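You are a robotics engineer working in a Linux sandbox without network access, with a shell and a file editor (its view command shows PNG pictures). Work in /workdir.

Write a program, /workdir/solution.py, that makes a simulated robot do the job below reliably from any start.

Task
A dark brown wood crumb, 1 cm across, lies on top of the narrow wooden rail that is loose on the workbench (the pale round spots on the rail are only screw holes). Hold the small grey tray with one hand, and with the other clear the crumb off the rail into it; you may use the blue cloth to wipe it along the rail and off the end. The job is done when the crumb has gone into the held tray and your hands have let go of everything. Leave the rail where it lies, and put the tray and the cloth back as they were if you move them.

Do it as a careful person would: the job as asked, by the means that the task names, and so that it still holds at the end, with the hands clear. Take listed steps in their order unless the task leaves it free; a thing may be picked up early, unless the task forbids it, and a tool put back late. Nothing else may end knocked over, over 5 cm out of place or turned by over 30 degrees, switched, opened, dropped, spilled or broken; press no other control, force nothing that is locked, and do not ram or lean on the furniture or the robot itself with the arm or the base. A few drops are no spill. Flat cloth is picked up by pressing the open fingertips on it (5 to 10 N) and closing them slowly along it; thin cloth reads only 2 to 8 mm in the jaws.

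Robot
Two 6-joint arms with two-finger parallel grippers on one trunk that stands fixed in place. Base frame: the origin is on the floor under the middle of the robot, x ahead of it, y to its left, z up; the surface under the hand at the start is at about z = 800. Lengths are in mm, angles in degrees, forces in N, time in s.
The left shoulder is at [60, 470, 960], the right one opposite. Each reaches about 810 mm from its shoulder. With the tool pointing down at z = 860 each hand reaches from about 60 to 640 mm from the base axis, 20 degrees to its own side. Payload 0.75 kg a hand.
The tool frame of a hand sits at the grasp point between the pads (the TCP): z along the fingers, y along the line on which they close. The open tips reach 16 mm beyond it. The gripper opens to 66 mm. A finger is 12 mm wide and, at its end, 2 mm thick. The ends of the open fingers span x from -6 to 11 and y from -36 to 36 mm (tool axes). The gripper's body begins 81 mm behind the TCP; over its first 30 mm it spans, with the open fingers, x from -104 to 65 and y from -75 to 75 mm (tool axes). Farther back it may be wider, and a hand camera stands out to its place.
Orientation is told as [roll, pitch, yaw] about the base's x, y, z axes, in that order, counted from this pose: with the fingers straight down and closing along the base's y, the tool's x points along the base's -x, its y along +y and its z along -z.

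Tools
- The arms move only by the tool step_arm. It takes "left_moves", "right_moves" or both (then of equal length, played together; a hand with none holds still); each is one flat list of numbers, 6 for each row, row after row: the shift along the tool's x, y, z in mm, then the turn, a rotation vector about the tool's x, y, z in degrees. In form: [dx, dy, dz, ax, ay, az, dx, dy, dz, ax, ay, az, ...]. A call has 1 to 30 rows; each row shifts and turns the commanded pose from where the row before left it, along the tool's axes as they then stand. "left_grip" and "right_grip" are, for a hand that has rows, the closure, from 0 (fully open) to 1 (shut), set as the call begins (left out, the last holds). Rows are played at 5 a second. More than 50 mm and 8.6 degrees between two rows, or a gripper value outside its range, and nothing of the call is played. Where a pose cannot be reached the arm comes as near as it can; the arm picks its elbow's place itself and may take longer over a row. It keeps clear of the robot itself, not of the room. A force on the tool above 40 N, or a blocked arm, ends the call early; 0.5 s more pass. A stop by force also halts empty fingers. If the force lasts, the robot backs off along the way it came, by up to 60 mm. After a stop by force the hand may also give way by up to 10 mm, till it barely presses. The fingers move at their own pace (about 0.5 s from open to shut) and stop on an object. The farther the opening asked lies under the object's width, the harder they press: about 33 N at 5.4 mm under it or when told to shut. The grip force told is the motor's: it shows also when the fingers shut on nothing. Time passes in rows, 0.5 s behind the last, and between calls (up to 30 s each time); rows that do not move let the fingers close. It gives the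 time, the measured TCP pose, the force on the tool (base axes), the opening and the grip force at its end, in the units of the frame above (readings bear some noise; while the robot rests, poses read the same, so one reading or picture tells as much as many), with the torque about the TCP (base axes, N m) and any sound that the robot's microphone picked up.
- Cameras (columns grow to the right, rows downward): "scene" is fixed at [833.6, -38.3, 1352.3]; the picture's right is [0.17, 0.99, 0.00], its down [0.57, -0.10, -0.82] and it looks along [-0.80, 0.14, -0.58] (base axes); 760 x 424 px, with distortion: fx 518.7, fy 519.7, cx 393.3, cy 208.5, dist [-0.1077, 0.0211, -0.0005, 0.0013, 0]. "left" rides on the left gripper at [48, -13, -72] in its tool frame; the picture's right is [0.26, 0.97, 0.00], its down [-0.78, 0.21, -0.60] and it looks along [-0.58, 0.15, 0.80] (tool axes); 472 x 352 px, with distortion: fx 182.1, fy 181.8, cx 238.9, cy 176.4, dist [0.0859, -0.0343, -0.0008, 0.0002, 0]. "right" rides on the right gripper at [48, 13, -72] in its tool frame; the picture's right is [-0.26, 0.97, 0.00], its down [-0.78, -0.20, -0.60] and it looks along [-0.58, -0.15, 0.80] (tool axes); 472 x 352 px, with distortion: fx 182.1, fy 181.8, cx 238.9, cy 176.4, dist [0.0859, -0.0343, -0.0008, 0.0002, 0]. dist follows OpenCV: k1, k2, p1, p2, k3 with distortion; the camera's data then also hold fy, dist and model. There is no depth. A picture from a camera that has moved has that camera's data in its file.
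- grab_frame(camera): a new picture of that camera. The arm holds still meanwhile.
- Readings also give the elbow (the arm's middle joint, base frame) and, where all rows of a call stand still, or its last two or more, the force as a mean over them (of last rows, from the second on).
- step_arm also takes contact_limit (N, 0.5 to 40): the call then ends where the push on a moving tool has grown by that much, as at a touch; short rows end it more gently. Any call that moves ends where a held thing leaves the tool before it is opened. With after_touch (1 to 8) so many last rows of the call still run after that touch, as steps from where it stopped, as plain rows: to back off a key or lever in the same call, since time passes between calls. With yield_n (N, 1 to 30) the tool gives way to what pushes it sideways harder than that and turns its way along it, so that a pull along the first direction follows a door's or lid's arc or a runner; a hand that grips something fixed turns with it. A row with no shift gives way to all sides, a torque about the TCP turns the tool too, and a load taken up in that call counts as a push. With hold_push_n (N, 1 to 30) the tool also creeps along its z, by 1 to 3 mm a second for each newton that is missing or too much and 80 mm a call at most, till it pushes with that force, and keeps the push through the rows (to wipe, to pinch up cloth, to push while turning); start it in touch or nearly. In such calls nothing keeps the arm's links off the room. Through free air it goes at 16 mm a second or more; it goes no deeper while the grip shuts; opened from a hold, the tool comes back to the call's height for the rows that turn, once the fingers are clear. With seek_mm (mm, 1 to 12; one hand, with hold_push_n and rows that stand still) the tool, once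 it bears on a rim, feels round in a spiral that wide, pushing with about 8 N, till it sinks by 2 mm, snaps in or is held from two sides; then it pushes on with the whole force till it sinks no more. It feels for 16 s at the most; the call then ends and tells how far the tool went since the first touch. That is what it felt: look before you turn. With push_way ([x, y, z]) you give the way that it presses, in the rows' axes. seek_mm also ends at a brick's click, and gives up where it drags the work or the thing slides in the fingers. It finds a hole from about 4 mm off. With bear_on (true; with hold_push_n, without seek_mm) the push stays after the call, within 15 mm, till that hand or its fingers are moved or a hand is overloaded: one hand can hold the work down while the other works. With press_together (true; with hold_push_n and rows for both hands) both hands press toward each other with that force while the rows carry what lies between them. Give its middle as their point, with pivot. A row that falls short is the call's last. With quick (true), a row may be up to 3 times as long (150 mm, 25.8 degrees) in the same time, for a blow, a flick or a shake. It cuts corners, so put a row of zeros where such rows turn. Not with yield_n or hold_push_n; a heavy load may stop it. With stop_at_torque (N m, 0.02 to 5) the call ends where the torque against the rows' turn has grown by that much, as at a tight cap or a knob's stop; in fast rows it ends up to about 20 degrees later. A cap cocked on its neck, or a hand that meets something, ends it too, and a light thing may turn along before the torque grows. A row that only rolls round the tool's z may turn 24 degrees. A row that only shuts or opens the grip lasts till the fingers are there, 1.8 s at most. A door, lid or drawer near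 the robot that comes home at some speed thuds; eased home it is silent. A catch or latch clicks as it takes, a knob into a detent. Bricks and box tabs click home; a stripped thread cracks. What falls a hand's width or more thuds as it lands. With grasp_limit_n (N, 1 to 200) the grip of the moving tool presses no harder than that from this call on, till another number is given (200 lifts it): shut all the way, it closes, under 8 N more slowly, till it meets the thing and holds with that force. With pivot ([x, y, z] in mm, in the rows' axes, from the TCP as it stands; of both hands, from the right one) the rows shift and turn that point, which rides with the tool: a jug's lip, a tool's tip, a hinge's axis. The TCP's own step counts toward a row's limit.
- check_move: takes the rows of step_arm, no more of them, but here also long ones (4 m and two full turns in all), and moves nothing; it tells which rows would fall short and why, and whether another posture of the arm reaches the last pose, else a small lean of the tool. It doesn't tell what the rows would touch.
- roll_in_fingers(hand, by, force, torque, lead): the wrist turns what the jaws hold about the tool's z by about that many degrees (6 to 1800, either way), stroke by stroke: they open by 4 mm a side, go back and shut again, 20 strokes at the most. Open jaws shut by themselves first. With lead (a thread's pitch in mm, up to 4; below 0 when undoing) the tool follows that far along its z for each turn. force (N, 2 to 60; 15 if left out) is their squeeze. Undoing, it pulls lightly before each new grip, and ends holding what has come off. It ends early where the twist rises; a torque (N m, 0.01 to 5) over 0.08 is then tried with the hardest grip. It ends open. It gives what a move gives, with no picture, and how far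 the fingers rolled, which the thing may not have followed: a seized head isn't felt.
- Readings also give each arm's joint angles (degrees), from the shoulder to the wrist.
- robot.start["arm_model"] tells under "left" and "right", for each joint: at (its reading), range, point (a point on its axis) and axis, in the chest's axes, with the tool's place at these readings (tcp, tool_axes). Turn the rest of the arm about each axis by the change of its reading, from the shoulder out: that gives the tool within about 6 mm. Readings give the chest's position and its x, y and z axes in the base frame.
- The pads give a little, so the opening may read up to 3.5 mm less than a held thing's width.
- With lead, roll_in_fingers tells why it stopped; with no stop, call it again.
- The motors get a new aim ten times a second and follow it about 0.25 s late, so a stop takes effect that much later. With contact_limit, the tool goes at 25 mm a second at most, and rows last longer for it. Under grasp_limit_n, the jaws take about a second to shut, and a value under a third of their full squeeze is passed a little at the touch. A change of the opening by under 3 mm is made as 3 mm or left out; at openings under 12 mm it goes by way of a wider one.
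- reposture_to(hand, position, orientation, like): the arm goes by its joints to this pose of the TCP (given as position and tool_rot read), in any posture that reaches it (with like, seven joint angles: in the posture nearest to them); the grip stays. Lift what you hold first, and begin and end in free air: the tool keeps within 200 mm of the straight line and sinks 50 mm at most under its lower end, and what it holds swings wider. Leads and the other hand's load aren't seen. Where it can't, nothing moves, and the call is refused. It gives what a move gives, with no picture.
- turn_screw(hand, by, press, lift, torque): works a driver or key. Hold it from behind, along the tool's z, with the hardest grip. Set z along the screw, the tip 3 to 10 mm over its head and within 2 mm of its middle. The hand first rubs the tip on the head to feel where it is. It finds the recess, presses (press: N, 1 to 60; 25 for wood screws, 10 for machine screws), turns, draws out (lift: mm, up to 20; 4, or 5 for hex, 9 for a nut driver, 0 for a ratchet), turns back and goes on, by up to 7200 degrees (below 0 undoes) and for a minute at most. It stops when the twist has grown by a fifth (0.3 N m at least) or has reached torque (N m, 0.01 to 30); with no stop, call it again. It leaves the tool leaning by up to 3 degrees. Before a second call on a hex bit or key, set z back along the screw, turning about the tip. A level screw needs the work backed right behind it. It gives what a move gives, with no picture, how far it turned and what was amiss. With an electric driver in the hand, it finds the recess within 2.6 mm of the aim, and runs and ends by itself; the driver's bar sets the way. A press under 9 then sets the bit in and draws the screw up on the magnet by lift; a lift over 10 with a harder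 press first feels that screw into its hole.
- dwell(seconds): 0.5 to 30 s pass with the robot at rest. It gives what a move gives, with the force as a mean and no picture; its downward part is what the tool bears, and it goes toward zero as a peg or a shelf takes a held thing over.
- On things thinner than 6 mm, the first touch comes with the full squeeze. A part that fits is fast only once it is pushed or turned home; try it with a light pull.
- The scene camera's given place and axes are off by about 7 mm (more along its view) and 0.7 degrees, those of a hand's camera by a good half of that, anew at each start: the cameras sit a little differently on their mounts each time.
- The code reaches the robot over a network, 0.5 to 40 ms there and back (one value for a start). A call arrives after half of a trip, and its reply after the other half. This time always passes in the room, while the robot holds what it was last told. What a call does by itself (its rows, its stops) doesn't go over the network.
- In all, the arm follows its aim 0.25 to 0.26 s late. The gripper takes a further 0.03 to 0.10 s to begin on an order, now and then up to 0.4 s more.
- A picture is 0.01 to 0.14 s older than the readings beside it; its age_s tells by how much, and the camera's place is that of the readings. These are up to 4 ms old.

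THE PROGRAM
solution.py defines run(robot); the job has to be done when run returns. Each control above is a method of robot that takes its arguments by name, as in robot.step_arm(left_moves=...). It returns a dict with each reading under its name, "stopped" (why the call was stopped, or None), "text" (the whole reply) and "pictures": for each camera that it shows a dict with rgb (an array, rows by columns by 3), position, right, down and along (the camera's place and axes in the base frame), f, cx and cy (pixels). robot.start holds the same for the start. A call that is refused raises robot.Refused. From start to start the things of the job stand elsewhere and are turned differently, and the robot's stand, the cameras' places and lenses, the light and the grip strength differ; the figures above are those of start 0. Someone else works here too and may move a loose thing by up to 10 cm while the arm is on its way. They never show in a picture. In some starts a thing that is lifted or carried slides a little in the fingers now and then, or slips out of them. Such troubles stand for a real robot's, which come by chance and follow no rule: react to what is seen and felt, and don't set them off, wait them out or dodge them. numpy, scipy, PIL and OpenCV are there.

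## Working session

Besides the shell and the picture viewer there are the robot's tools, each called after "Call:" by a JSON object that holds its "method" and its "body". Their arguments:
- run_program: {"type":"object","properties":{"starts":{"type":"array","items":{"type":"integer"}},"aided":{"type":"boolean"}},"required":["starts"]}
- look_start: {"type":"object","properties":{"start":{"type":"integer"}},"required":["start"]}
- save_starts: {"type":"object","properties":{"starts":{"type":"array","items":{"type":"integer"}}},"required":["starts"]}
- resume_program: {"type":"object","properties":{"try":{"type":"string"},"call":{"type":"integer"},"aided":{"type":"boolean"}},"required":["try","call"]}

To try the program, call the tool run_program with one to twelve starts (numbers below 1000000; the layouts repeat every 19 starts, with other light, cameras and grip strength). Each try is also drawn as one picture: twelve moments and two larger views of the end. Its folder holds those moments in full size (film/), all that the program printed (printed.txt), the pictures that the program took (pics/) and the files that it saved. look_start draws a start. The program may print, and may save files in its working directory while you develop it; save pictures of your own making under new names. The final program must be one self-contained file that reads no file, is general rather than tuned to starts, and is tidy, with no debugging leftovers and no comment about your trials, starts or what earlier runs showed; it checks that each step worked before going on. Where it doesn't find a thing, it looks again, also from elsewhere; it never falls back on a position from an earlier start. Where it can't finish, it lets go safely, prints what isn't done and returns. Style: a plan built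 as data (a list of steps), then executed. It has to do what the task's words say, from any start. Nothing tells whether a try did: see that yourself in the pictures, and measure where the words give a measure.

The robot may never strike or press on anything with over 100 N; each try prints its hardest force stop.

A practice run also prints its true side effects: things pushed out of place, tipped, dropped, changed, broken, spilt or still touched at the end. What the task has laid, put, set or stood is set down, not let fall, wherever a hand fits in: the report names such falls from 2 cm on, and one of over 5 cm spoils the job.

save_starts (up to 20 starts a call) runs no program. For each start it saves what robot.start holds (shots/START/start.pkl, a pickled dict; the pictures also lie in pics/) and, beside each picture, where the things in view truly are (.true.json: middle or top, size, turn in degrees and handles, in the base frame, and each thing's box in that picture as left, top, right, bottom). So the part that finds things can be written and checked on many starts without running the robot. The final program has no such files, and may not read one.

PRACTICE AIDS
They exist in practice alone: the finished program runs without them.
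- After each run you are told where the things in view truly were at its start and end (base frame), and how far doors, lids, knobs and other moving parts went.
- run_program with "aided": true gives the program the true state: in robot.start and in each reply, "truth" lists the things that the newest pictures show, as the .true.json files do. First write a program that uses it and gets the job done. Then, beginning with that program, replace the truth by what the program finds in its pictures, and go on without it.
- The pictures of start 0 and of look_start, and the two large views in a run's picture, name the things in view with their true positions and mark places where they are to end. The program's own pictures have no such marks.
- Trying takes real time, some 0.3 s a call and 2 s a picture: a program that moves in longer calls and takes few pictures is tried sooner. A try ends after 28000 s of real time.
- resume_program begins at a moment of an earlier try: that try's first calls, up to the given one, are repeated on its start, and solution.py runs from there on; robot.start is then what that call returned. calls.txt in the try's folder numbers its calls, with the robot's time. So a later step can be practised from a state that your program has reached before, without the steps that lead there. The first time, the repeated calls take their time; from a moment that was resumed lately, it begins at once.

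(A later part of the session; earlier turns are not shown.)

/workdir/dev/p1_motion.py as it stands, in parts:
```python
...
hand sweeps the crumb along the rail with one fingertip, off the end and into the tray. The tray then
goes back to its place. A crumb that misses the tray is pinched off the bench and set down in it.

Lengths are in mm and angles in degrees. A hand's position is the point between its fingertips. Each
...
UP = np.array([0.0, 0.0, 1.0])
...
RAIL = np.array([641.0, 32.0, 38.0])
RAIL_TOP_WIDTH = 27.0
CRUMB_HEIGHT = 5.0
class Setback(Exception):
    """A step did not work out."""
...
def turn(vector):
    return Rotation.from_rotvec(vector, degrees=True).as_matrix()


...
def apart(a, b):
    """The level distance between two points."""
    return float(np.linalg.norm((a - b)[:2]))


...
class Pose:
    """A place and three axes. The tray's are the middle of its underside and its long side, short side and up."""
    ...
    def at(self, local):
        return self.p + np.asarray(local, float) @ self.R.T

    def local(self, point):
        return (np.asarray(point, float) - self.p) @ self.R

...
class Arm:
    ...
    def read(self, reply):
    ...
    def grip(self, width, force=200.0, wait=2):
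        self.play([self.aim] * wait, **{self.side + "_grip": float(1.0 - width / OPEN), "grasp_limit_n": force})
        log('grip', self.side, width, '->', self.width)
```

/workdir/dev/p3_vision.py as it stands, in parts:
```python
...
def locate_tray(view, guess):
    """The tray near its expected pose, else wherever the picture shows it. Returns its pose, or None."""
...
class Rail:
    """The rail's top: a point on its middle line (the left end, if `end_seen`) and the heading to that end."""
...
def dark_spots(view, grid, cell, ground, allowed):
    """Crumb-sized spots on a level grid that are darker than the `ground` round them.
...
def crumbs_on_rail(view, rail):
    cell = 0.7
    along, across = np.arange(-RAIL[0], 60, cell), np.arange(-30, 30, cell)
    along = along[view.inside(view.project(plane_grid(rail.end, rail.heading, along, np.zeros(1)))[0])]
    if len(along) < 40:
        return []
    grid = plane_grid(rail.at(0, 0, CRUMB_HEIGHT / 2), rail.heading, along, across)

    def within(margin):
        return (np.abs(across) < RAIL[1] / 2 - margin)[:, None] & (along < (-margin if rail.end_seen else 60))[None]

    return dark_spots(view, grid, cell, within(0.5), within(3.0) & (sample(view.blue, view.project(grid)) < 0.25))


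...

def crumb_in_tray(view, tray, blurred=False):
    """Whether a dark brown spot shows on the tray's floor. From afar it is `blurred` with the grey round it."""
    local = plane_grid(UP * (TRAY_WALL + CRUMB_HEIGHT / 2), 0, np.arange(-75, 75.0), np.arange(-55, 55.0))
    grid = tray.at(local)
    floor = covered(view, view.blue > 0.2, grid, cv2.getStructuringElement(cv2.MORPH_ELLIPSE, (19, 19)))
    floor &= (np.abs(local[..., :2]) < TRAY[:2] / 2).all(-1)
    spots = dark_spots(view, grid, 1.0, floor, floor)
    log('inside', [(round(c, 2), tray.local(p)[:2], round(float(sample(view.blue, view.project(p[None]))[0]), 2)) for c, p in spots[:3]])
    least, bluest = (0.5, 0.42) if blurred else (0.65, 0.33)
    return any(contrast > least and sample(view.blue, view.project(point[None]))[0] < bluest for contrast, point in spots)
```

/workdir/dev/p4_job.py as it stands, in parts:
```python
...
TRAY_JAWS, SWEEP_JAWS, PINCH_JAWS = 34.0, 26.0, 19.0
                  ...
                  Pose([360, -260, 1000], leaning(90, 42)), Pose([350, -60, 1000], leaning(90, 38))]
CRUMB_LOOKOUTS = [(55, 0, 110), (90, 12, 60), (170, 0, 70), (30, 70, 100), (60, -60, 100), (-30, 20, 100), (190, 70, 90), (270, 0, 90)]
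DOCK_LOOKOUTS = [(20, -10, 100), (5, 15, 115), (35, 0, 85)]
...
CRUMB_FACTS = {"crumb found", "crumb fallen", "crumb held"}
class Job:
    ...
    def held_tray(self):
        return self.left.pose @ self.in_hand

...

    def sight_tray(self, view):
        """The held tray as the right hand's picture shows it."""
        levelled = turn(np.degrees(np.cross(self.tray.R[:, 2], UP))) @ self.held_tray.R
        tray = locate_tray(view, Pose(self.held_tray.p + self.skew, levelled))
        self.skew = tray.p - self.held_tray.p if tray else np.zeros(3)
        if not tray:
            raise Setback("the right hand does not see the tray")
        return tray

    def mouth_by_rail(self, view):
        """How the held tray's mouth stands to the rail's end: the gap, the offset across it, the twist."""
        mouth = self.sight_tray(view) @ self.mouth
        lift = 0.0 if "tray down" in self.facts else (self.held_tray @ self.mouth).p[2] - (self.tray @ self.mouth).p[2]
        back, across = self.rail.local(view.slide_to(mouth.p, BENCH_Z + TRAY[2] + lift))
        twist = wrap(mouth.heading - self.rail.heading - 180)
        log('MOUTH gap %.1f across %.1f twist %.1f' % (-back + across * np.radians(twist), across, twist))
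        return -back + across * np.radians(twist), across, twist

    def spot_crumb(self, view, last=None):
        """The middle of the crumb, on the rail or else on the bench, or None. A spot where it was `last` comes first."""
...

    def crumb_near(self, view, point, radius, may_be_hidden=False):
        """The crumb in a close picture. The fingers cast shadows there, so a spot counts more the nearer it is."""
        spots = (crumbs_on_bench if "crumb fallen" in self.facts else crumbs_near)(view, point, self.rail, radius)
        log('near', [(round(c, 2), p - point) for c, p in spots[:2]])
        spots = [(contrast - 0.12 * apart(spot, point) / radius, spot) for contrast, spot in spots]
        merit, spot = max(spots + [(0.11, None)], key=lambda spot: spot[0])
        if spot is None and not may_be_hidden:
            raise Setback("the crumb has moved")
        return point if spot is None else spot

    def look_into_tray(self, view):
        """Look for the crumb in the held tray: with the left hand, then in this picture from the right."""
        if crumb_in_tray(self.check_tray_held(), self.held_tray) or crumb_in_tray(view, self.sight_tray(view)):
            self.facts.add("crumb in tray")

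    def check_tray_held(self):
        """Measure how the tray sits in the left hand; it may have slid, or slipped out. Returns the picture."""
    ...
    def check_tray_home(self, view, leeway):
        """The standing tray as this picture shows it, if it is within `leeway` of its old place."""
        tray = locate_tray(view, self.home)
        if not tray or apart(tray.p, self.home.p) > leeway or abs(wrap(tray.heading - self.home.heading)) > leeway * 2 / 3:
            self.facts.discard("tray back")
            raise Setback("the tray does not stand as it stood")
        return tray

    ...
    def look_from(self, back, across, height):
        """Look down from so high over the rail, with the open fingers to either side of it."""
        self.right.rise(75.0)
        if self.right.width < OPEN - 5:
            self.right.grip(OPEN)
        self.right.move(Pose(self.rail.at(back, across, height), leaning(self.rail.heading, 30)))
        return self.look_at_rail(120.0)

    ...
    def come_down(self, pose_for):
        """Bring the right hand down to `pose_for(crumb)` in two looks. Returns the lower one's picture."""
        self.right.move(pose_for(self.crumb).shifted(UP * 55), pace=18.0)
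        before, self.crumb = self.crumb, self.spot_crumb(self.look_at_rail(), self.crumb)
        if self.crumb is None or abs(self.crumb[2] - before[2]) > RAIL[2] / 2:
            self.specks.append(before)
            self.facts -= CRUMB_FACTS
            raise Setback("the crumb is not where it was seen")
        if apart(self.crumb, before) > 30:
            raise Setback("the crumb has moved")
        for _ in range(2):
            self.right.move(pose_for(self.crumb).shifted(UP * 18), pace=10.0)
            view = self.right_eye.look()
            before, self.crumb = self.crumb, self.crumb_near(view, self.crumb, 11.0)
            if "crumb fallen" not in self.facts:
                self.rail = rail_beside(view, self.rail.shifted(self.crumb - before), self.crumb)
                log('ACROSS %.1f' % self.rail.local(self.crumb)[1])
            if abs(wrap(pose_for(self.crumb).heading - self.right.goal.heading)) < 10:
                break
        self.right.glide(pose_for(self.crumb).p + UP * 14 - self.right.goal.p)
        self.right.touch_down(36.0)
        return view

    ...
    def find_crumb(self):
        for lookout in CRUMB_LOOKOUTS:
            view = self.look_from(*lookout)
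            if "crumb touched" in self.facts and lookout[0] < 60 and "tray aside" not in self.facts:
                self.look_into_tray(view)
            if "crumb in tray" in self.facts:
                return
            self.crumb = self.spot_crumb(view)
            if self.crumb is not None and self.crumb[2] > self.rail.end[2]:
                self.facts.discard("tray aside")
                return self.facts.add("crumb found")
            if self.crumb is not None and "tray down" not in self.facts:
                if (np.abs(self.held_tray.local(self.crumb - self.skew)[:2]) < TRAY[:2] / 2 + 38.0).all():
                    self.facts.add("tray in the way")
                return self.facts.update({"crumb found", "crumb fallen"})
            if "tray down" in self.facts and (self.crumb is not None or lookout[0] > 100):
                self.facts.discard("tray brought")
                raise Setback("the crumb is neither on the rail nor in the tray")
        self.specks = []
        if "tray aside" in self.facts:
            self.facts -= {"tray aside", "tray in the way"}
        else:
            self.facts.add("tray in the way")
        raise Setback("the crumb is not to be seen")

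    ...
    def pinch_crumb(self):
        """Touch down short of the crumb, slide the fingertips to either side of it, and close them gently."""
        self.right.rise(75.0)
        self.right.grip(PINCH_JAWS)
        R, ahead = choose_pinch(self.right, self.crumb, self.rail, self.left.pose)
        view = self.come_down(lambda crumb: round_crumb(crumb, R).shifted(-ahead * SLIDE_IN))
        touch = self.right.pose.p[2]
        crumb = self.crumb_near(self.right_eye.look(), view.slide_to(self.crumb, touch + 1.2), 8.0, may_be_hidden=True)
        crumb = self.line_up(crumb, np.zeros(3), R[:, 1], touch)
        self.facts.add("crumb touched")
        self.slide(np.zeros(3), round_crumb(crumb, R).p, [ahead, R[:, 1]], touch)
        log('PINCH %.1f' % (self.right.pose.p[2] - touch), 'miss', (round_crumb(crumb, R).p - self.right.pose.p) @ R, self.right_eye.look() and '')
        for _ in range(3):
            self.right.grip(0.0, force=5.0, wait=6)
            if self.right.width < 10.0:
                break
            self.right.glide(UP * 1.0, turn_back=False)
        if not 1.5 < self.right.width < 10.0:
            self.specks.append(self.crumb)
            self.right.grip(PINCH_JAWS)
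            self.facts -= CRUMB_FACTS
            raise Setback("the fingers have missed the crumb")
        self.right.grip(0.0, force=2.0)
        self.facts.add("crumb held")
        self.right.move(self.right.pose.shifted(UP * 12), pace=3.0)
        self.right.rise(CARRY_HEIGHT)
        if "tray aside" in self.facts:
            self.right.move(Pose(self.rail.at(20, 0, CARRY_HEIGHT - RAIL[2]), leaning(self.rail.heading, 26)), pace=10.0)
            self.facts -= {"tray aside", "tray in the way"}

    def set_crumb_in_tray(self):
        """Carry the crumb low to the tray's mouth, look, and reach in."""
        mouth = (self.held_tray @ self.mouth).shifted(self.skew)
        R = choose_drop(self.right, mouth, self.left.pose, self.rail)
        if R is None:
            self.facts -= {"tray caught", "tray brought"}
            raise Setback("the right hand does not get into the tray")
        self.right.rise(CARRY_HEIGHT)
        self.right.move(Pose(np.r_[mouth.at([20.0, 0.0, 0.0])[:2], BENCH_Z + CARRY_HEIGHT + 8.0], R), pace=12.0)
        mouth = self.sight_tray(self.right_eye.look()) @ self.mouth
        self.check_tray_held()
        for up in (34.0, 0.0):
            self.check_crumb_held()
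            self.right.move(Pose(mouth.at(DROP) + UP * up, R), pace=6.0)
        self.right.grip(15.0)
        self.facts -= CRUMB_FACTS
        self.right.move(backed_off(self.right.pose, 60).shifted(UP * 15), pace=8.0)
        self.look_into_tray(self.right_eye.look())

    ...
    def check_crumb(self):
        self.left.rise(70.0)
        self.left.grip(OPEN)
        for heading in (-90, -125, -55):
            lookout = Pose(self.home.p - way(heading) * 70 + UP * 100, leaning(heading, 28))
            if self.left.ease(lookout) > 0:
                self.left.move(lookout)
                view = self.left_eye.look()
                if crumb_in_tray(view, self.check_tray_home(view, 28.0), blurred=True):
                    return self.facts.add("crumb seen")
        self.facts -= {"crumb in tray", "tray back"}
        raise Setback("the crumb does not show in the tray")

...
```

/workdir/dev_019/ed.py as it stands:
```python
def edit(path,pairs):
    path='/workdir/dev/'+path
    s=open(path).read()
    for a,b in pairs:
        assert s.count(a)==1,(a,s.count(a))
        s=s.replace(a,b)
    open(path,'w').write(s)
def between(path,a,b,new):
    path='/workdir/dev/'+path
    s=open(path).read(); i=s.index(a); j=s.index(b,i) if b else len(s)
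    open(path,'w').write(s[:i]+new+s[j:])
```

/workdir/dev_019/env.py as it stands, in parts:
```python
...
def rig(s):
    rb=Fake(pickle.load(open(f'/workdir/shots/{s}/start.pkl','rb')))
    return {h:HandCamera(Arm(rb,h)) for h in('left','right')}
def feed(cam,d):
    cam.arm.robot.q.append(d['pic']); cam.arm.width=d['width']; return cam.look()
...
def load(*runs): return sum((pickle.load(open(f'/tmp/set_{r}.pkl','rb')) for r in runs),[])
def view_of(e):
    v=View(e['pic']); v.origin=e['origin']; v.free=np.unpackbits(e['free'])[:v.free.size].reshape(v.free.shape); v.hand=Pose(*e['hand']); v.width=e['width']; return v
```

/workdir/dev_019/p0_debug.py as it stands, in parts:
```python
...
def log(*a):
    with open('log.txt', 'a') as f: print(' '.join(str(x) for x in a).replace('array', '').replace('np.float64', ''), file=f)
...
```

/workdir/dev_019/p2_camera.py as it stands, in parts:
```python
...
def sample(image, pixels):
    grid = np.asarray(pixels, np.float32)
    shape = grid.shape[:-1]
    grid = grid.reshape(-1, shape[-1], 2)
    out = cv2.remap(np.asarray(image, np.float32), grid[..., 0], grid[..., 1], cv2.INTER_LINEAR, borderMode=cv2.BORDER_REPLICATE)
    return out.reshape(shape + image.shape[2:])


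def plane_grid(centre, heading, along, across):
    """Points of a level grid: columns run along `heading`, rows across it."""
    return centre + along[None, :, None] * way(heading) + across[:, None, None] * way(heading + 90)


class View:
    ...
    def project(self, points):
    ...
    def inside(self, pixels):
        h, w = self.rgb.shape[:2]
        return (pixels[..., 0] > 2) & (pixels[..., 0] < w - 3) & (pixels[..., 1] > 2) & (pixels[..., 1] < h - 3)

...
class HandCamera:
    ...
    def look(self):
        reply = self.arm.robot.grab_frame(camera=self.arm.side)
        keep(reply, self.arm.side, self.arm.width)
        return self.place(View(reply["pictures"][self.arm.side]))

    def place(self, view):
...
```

View /tmp/a.png

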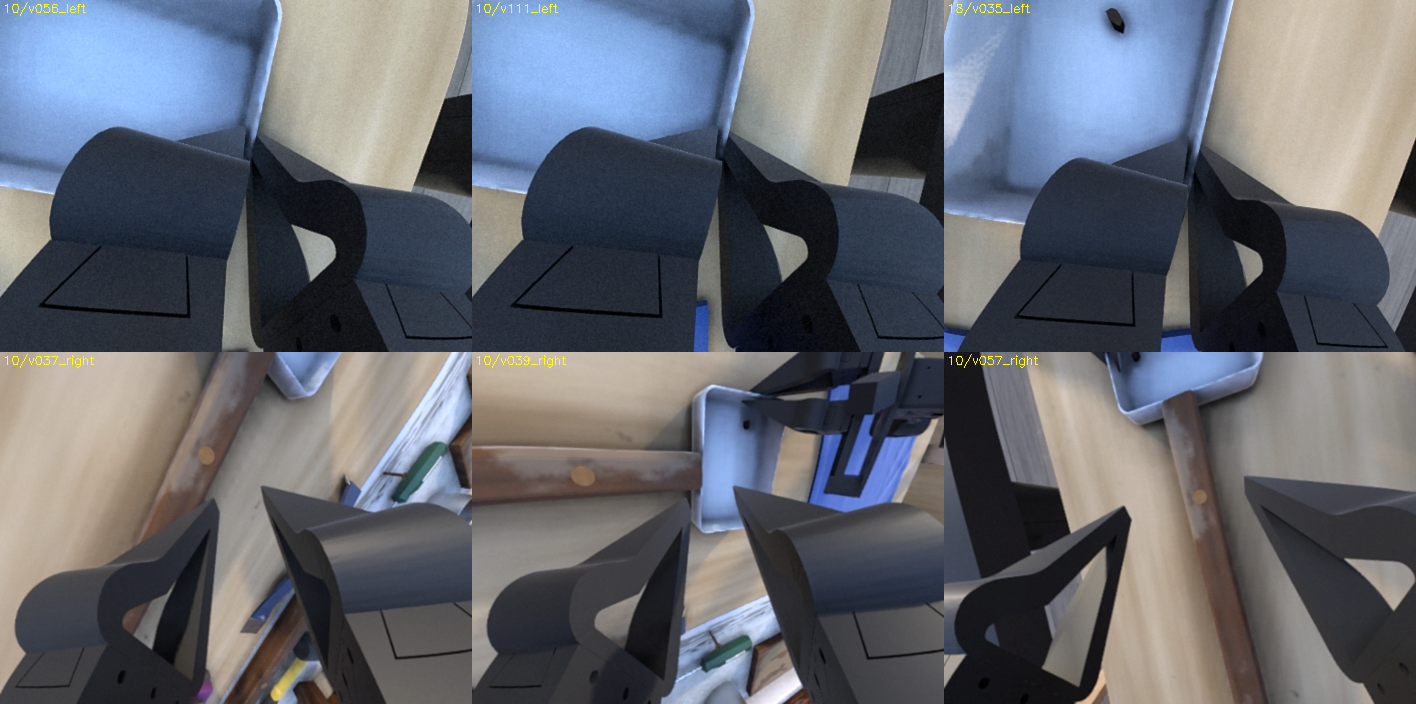

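```bash
cd /workdir; python3 - <<'E'
import re,glob,numpy as np,pickle
rows=[]
for f in sorted(glob.glob('/workdir/runs/0[12]*_start*/log.txt')):
    n=int(f.split('/')[-2][:3])
    if n<15 or n in (20,21,24,27): continue
    last=None; step=''; end=None; chip=None
    for l in open(f):
        if l.startswith('STEP'): step=l[5:].strip()
        if l.startswith('LOOK'):
            last=l; c=re.search(r'chip \[(.*?)\]',l)
            if c: chip=np.array(eval('['+c.group(1)+']'))
        m=re.match(r'rail \(\(\[(.*?)\]\).*True',l)
        if m and end is None: end=20 if float(m.group(1).split(',')[1])>-5 else -30
        if (l.startswith('spots [') or l.startswith('spots on rail')) and end is not None and chip is not None:
            for k,(cn,a,b) in enumerate(re.findall(r'\(([\d.]+), \(\[ *(-?[\d.]+) *, *(-?[\d.]+) *\]\)\)',l)):
                real=chip[2]>830 and abs(float(a)-(end-chip[1]))<14 and k==0 or chip[2]>830 and abs(float(a)-(end-chip[1]))<9
                rows.append((real,float(cn),float(a),float(b),f.split('/')[-2],last.split()[1],step[:8]))
F=[r for r in rows if not r[0] and r[1]>0.13]
print('FALSE not 028', len(F))
for r in sorted([r for r in F if not r[4].startswith('028')],key=lambda r:-r[1])[:45]: print(r[1:])
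T=[r for r in rows if r[0] and r[1]>0.1]
print('TRUE',len(T), np.percentile([r[1] for r in T],[0,5,25,50,75]))
for r in sorted(T,key=lambda r:r[1])[:14]: print(r[1:])
print([r[1:4] for r in T if r[2]<30])
E
```

```text
FALSE not 028 72
(0.51, 83.8, -14.2, '026_start10', '37', 'pick up ')
(0.51, 83.2, -14.2, '026_start10', '43', 'pick up ')
(0.48, 83.0, -14.2, '026_start10', '40', 'pick up ')
(0.46, 82.6, -14.2, '026_start10', '33', 'pick up ')
(0.46, 83.2, -14.2, '026_start10', '46', 'pick up ')
(0.39, 13.0, -14.0, '025_start14', '39', 'sweep th')
(0.37, 26.1, -14.1, '025_start14', '30', 'sweep th')
(0.36, 85.4, -14.3, '026_start10', '28', 'pick up ')
(0.32, 96.3, -1.1, '023_start53', '11', 'pick the')
(0.31, 15.2, -14.1, '026_start2', '51', 'sweep th')
(0.3, 14.1, -14.1, '019_start17', '19', 'sweep th')
(0.3, 12.2, -13.8, '025_start14', '45', 'sweep th')
(0.3, 100.0, -1.4, '026_start2', '4', '')
(0.29, 22.0, -14.2, '026_start2', '39', 'sweep th')
(0.28, 14.1, -14.1, '017_start15', '28', 'sweep th')
(0.28, 97.8, -1.0, '026_start18', '4', '')
(0.28, 22.4, -14.2, '026_start2', '32', 'sweep th')
(0.28, 15.4, -14.0, '026_start2', '56', 'sweep th')
(0.27, 88.5, 1.7, '026_start10', '4', '')
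(0.27, 13.5, -14.0, '026_start2', '61', 'sweep th')
(0.26, 7.9, -14.1, '025_start1', '24', 'sweep th')
(0.25, 101.3, -1.5, '025_start9', '4', '')
(0.24, 96.1, -2.2, '022_start15', '11', 'pick the')
(0.24, 96.4, -1.5, '022_start34', '11', 'pick the')
(0.24, 18.1, -14.1, '026_start3', '77', 'sweep th')
(0.23, 15.4, -14.1, '019_start15', '19', 'sweep th')
(0.23, 98.3, -1.7, '025_start6', '4', '')
(0.23, 17.2, -14.2, '026_start2', '46', 'sweep th')
(0.23, 13.5, -14.1, '026_start3', '84', 'sweep th')
(0.22, 98.4, 0.6, '022_start36', '11', 'pick the')
(0.22, 58.1, -2.2, '023_start55', '18', 'pick up ')
(0.22, 20.6, -13.8, '025_start3', '40', 'sweep th')
(0.22, 17.1, -14.3, '025_start6', '23', 'sweep th')
(0.22, 18.4, -14.3, '026_start13', '24', 'sweep th')
(0.19, 89.3, 7.9, '023_start17', '57', 'find the')
(0.18, 90.2, 4.6, '023_start17', '29', 'find the')
(0.18, 99.5, 1.6, '023_start36', '11', 'pick the')
(0.18, 23.9, -14.3, '025_start3', '31', 'sweep th')
(0.17, 52.2, 13.3, '022_start34', '24', 'pick up ')
(0.17, 90.4, 6.4, '023_start17', '21', 'find the')
(0.17, 97.9, -6.9, '026_start2', '39', 'sweep th')
(0.16, 97.3, 2.3, '022_start17', '11', 'pick the')
(0.16, 90.0, 5.2, '023_start17', '66', 'find the')
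(0.15, 97.5, 1.3, '023_start17', '11', 'pick the')
(0.15, 91.3, 2.6, '023_start17', '99', 'find the')
TRUE 133 [0.12  0.166 0.23  0.27  0.39 ]
(0.12, 52.0, -12.0, '028_start10', '4', '')
(0.13, 8.2, -14.2, '026_start18', '30', 'sweep th')
(0.14, 96.5, -5.0, '026_start3', '32', 'sweep th')
(0.15, 86.8, -8.8, '026_start2', '24', 'sweep th')
(0.15, 96.7, -8.3, '026_start3', '35', 'sweep th')
(0.15, 89.1, 8.7, '026_start3', '45', 'find the')
(0.16, 54.0, 0.6, '016_start3', '10', 'find the')
(0.17, 48.9, 2.5, '015_start10', '10', 'find the')
(0.17, 98.7, -4.4, '026_start2', '24', 'sweep th')
(0.19, 53.2, 0.7, '015_start3', '18', 'find the')
(0.19, 52.9, -1.2, '025_start3', '3', '')
(0.19, 52.5, -1.7, '025_start9', '3', '')
(0.19, 51.5, -1.9, '026_start13', '3', '')
(0.2, 53.4, -2.5, '017_start3', '10', 'find the')
[(0.25, 22.0, 0.3), (0.4, 20.5, 3.1), (0.38, 26.8, 7.6), (0.4, 26.7, 8.6), (0.33, 17.5, 1.4), (0.13, 8.2, -14.2), (0.55, 24.3, -2.4)]
```

```bash
cd /workdir; ls shots; cat > dev/railset.py <<'E'
# builds /tmp/railset.pkl: views with 'spots' lines, their rail and the true crumb
exec(open('/workdir/dev/env.py').read())
import re
out=[]
for f in sorted(glob.glob('/workdir/runs/0*_start*/log.txt')):
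    d=os.path.dirname(f); n=int(d.split('/')[-1][:3]); s=int(d.split('start')[-1])
    if n<15 or n in (20,21,24,27) or not os.path.exists(f'/workdir/shots/{s}'): continue
    cam=rig(s)['right']; last=None; end=None; chip=None; rail=None; fed=0
    for l in open(f):
        if l.startswith('LOOK'):
            last=int(l.split()[1]); c=re.search(r'chip \[(.*?)\]',l)
            if c: chip=np.array(eval('['+c.group(1)+']'))
            if l.split()[2]=='right' and fed<3:
                feed(cam,pickle.load(open(f'{d}/v{last:03d}_right.pkl','rb'))); fed+=1
        m=re.match(r'rail \(\(\[(.*?)\]\), \(([\d.]+)\), (\w+)',l)
        if m:
            r=Rail(np.array([float(x) for x in m.group(1).split(',')]),float(m.group(2)),True)
            if m.group(3)=='False' and rail: r=Rail(r.at(r.local(rail.end)[0]),r.heading,True)
            if rail is None or apart(r.end,rail.end)<60: rail=r
            if end is None and m.group(3)=='True': end=20 if r.end[1]>-5 else -30
        if (l.startswith('spots [') or l.startswith('spots on rail')) and end is not None and chip is not None:
            v=feed(cam,pickle.load(open(f'{d}/v{last:03d}_right.pkl','rb')))
            e=pickle.load(open(f'{d}/v{last:03d}_right.pkl','rb'))
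            out.append(dict(pic=e['pic'],origin=v.origin,free=np.packbits(v.free),hand=(v.hand.p,v.hand.R),width=v.width,rail=(rail.end,rail.heading),back=(end-chip[1]) if chip[2]>830 else None,name=f'{d[14:]}/{last}'))
pickle.dump(out,open('/tmp/railset.pkl','wb')); print(len(out))
E
timeout 550 python3 dev/railset.py
```

```text
0
1
10
11
12
13
14
15
16
17
18
19
2
3
4
5
6
7
8
9Traceback (most recent call last):
  File "/workdir/dev/railset.py", line 22, in <module>
    v=feed(cam,pickle.load(open(f'{d}/v{last:03d}_right.pkl','rb')))
                           ~~~~^^^^^^^^^^^^^^^^^^^^^^^^^^^^^^^^^^^
FileNotFoundError: [Errno 2] No such file or directory: '/workdir/runs/016_start3/v030_right.pkl'
```

```bash
cd /workdir; sed -i "s/            last=int(l.split()\[1\]); c=/            last=int(l.split()[1]) if l.split()[2]=='right' else last; c=/" dev/railset.py; timeout 570 python3 dev/railset.py
```

```text
277
```

```bash
cd /workdir; cat > dev/railtest.py <<'E'
exec(open('/workdir/dev/env.py').read())
from multiprocessing import Pool
S=pickle.load(open('/tmp/railset.pkl','rb'))
def on_rail(view, rail, gm, am):
    cell = 0.7
    along, across = np.arange(-300, 60, cell), np.arange(-30, 30, cell)
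    along = along[view.inside(view.project(plane_grid(rail.end, rail.heading, along, np.zeros(1)))[0])]
    if len(along) < 40: return []
    grid = plane_grid(rail.at(0, 0, CRUMB_HEIGHT / 2), rail.heading, along, across)
    def within(margin, endm):
        return (np.abs(across) < RAIL[1] / 2 - margin)[:, None] & (along < -endm)[None]
    return dark_spots(view, grid, cell, within(gm,.5), within(am,3) & (sample(view.blue, view.project(grid)) < 0.25))
V=[(0.5,3),(0.5,5),(2,4.5),(3,5),(4,6)]
def f(e):
    v=view_of(e); r=Rail(*e['rail'],True); out=[]
    for gm,am in V:
        sp=[(c,)+tuple(r.local(p)) for c,p in on_rail(v,r,gm,am)]
        real=[s for s in sp if e['back'] is not None and abs(s[1]-e['back'])<12][:1]
        false=[s for s in sp if s not in real and abs(s[2])>7][:1]
        out.append((real[0][0] if real else (0 if e['back'] is not None else -1), false[0][0] if false else 0))
    return out
R=np.array(Pool(8).map(f,S))
for k,v in enumerate(V):
    real=R[R[:,0,0]>0.12,k,0]; false=R[:,k,1]
    print(v,'real',len(real),np.percentile(real,[0,2,5,10,25,50]).round(2).tolist(),'<.16:',(real<.16).sum(),'false>.12,.16,.2,.28',[(false>t).sum() for t in(.12,.16,.2,.28)])
for i in np.flatnonzero((R[:,0,0]>0.12)&(R[:,:,0].min(1)<0.16)): print(S[i]['name'],R[i,:,0].round(2).tolist())
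print()
for i in np.flatnonzero(R[:,3,1]>0.14): print(S[i]['name'],R[i,:,1].round(2).tolist())
E
nproc; timeout 570 python3 dev/railtest.py
```

```text
2
(0.5, 3) real 119 [0.14, 0.16, 0.19, 0.2, 0.23, 0.27] <.16: 3 false>.12,.16,.2,.28 [np.int64(55), np.int64(41), np.int64(38), np.int64(16)]
(0.5, 5) real 119 [0.14, 0.16, 0.19, 0.2, 0.23, 0.27] <.16: 3 false>.12,.16,.2,.28 [np.int64(12), np.int64(2), np.int64(1), np.int64(1)]
(2, 4.5) real 119 [0.14, 0.16, 0.19, 0.2, 0.24, 0.27] <.16: 3 false>.12,.16,.2,.28 [np.int64(20), np.int64(4), np.int64(1), np.int64(1)]
(3, 5) real 119 [0.14, 0.16, 0.19, 0.2, 0.23, 0.27] <.16: 3 false>.12,.16,.2,.28 [np.int64(9), np.int64(1), np.int64(1), np.int64(1)]
(4, 6) real 119 [0.14, 0.16, 0.19, 0.2, 0.23, 0.27] <.16: 3 false>.12,.16,.2,.28 [np.int64(9), np.int64(1), np.int64(1), np.int64(1)]
016_start3/10 [0.16, 0.16, 0.16, 0.16, 0.16]
026_start3/32 [0.14, 0.14, 0.14, 0.14, 0.14]
026_start3/35 [0.14, 0.14, 0.14, 0.14, 0.14]

015_start13/17 [0.13, 0.13, 0.13, 0.14, 0.15]
026_start2/24 [0.14, 0.14, 0.14, 0.14, 0.14]
028_start10/20 [0.55, 0.55, 0.54, 0.54, 0.56]
```

```bash
cd /workdir
python3 - <<'E'
exec(open('/workdir/dev/ed.py').read())
edit('p3_vision.py', [
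('''        return (np.abs(across) < RAIL[1] / 2 - margin)[:, None] & (along < (-margin if rail.end_seen else 60))[None]

    return dark_spots(view, grid, cell, within(0.5), within(3.0) & (sample''','''        return (np.abs(across) < RAIL_TOP_WIDTH / 2 - margin)[:, None] & (along < -margin)[None]

    return dark_spots(view, grid, cell, within(0.5), within(2.7) & (sample'''),
('''    along, across = np.arange(-RAIL[0], 60, cell), np.arange(-30, 30, cell)''','''    along, across = np.arange(-RAIL[0], 15, cell), np.arange(-30, 30, cell)'''),
('''def crumb_in_tray(view, tray, blurred=False):
    """Whether a dark brown spot shows on the tray's floor. From afar it is `blurred` with the grey round it."""''','''def crumb_in_tray(view, tray):
    """Whether a dark brown spot shows on the tray's floor."""'''),
('''    least, bluest = (0.5, 0.42) if blurred else (0.65, 0.33)
    return any(contrast > least and sample(view.blue, view.project(point[None]))[0] < bluest for''','''    return any(contrast > 0.55 and sample(view.blue, view.project(point[None]))[0] < 0.42 for''')])
edit('p4_job.py', [
('self.check_tray_home(view, 28.0), blurred=True)','self.check_tray_home(view, 28.0))'),
('CRUMB_LOOKOUTS = [(55, 0, 110), (90, 12, 60), (170, 0, 70),','CRUMB_LOOKOUTS = [(55, 0, 110), (90, 12, 60), (10, 0, 100), (170, 0, 70),'),
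('''            view = self.look_from(*lookout)
            if "crumb touched" in self.facts and lookout[0] < 60 and "tray aside" not in self.facts:
                self.look_into_tray(view)
            if "crumb in tray" in self.facts:
                return
            self.crumb = self.spot_crumb(view)
''','''            view = self.look_from(*lookout)
            self.crumb = self.spot_crumb(view)
            if (self.crumb is None or "crumb touched" in self.facts) and lookout[0] < 60 and "tray aside" not in self.facts:
                self.look_into_tray(view)
            if "crumb in tray" in self.facts:
                return
'''),
('''        if self.crumb is None or abs(self.crumb[2] - before[2]) > RAIL[2] / 2:
            self.specks.append(before)
            self.facts -= CRUMB_FACTS
            raise Setback("the crumb is not where it was seen")
''','''        if self.crumb is None or abs(self.crumb[2] - before[2]) > RAIL[2] / 2:
            self.lose_crumb(before, "the crumb is not where it was seen")
'''),
('''                log('ACROSS %.1f' % self.rail.local(self.crumb)[1])
''','''                log('ACROSS %.1f' % self.rail.local(self.crumb)[1])
                if abs(self.rail.local(self.crumb)[1]) > RAIL[1] / 2 - 1.0:
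                    self.lose_crumb(before, "the dark spot is not on the rail's top")
'''),
('''            self.specks.append(self.crumb)
            self.right.grip(PINCH_JAWS)
            self.facts -= CRUMB_FACTS
            raise Setback("the fingers have missed the crumb")
''','''            self.right.grip(PINCH_JAWS)
            self.lose_crumb(self.crumb, "the fingers have missed the crumb")
'''),
('''    def crumb_near(self, view, point, radius, may_be_hidden=False):''','''    def lose_crumb(self, spot, why):
        self.specks.append(spot)
        self.facts -= CRUMB_FACTS
        raise Setback(why)

    def crumb_near(self, view, point, radius, may_be_hidden=False):'''),
])
E
sed -n '/    def look_into_tray/,/    def check_tray_held/p' dev/p4_job.py
```

```text
    def look_into_tray(self, view):
        """Look for the crumb in the held tray: with the left hand, then in this picture from the right."""
        if crumb_in_tray(self.check_tray_held(), self.held_tray) or crumb_in_tray(view, self.sight_tray(view)):
            self.facts.add("crumb in tray")

    def check_tray_held(self):
```

```bash
cd /workdir; python3 - <<'E'
exec(open('/workdir/dev/ed.py').read())
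between('p4_job.py','    def sight_tray(self, view):','    def mouth_by_rail','''    def sight_tray(self, view):
        """The held tray as the right hand's picture shows it, or None."""
        levelled = turn(np.degrees(np.cross(self.tray.R[:, 2], UP))) @ self.held_tray.R
        tray = locate_tray(view, Pose(self.held_tray.p + self.skew, levelled))
        self.skew = tray.p - self.held_tray.p if tray else np.zeros(3)
        return tray

    def sight_mouth(self, view):
        tray = self.sight_tray(view)
        if not tray:
            raise Setback("the right hand does not see the tray")
        return tray @ self.mouth

''')
edit('p4_job.py', [
('        mouth = self.sight_tray(view) @ self.mouth\n','        mouth = self.sight_mouth(view)\n'),
('        mouth = self.sight_tray(self.right_eye.look()) @ self.mouth\n','        mouth = self.sight_mouth(self.right_eye.look())\n'),
('''        """Look for the crumb in the held tray: with the left hand, then in this picture from the right."""
        if crumb_in_tray(self.check_tray_held(), self.held_tray) or crumb_in_tray(view, self.sight_tray(view)):
            self.facts.add("crumb in tray")
''','''        """Look for the crumb in the held tray: with the left hand, and in this picture from the right."""
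        from_left, tray = self.check_tray_held(), self.sight_tray(view)
        if crumb_in_tray(from_left, self.held_tray) or (tray and crumb_in_tray(view, tray)):
            self.facts.add("crumb in tray")
''')])
edit('p1_motion.py', [('''goes back to its place. A crumb that misses the tray is pinched off the bench and set down in it.
''','''goes back to its place. A crumb that misses the tray is pinched off the bench and set down in it. A tray
that is caught on the cloth is only lifted, and the crumb is pinched off the rail and carried to it.
''')])
E
./build.sh
```

```text
1390 solution.py
```

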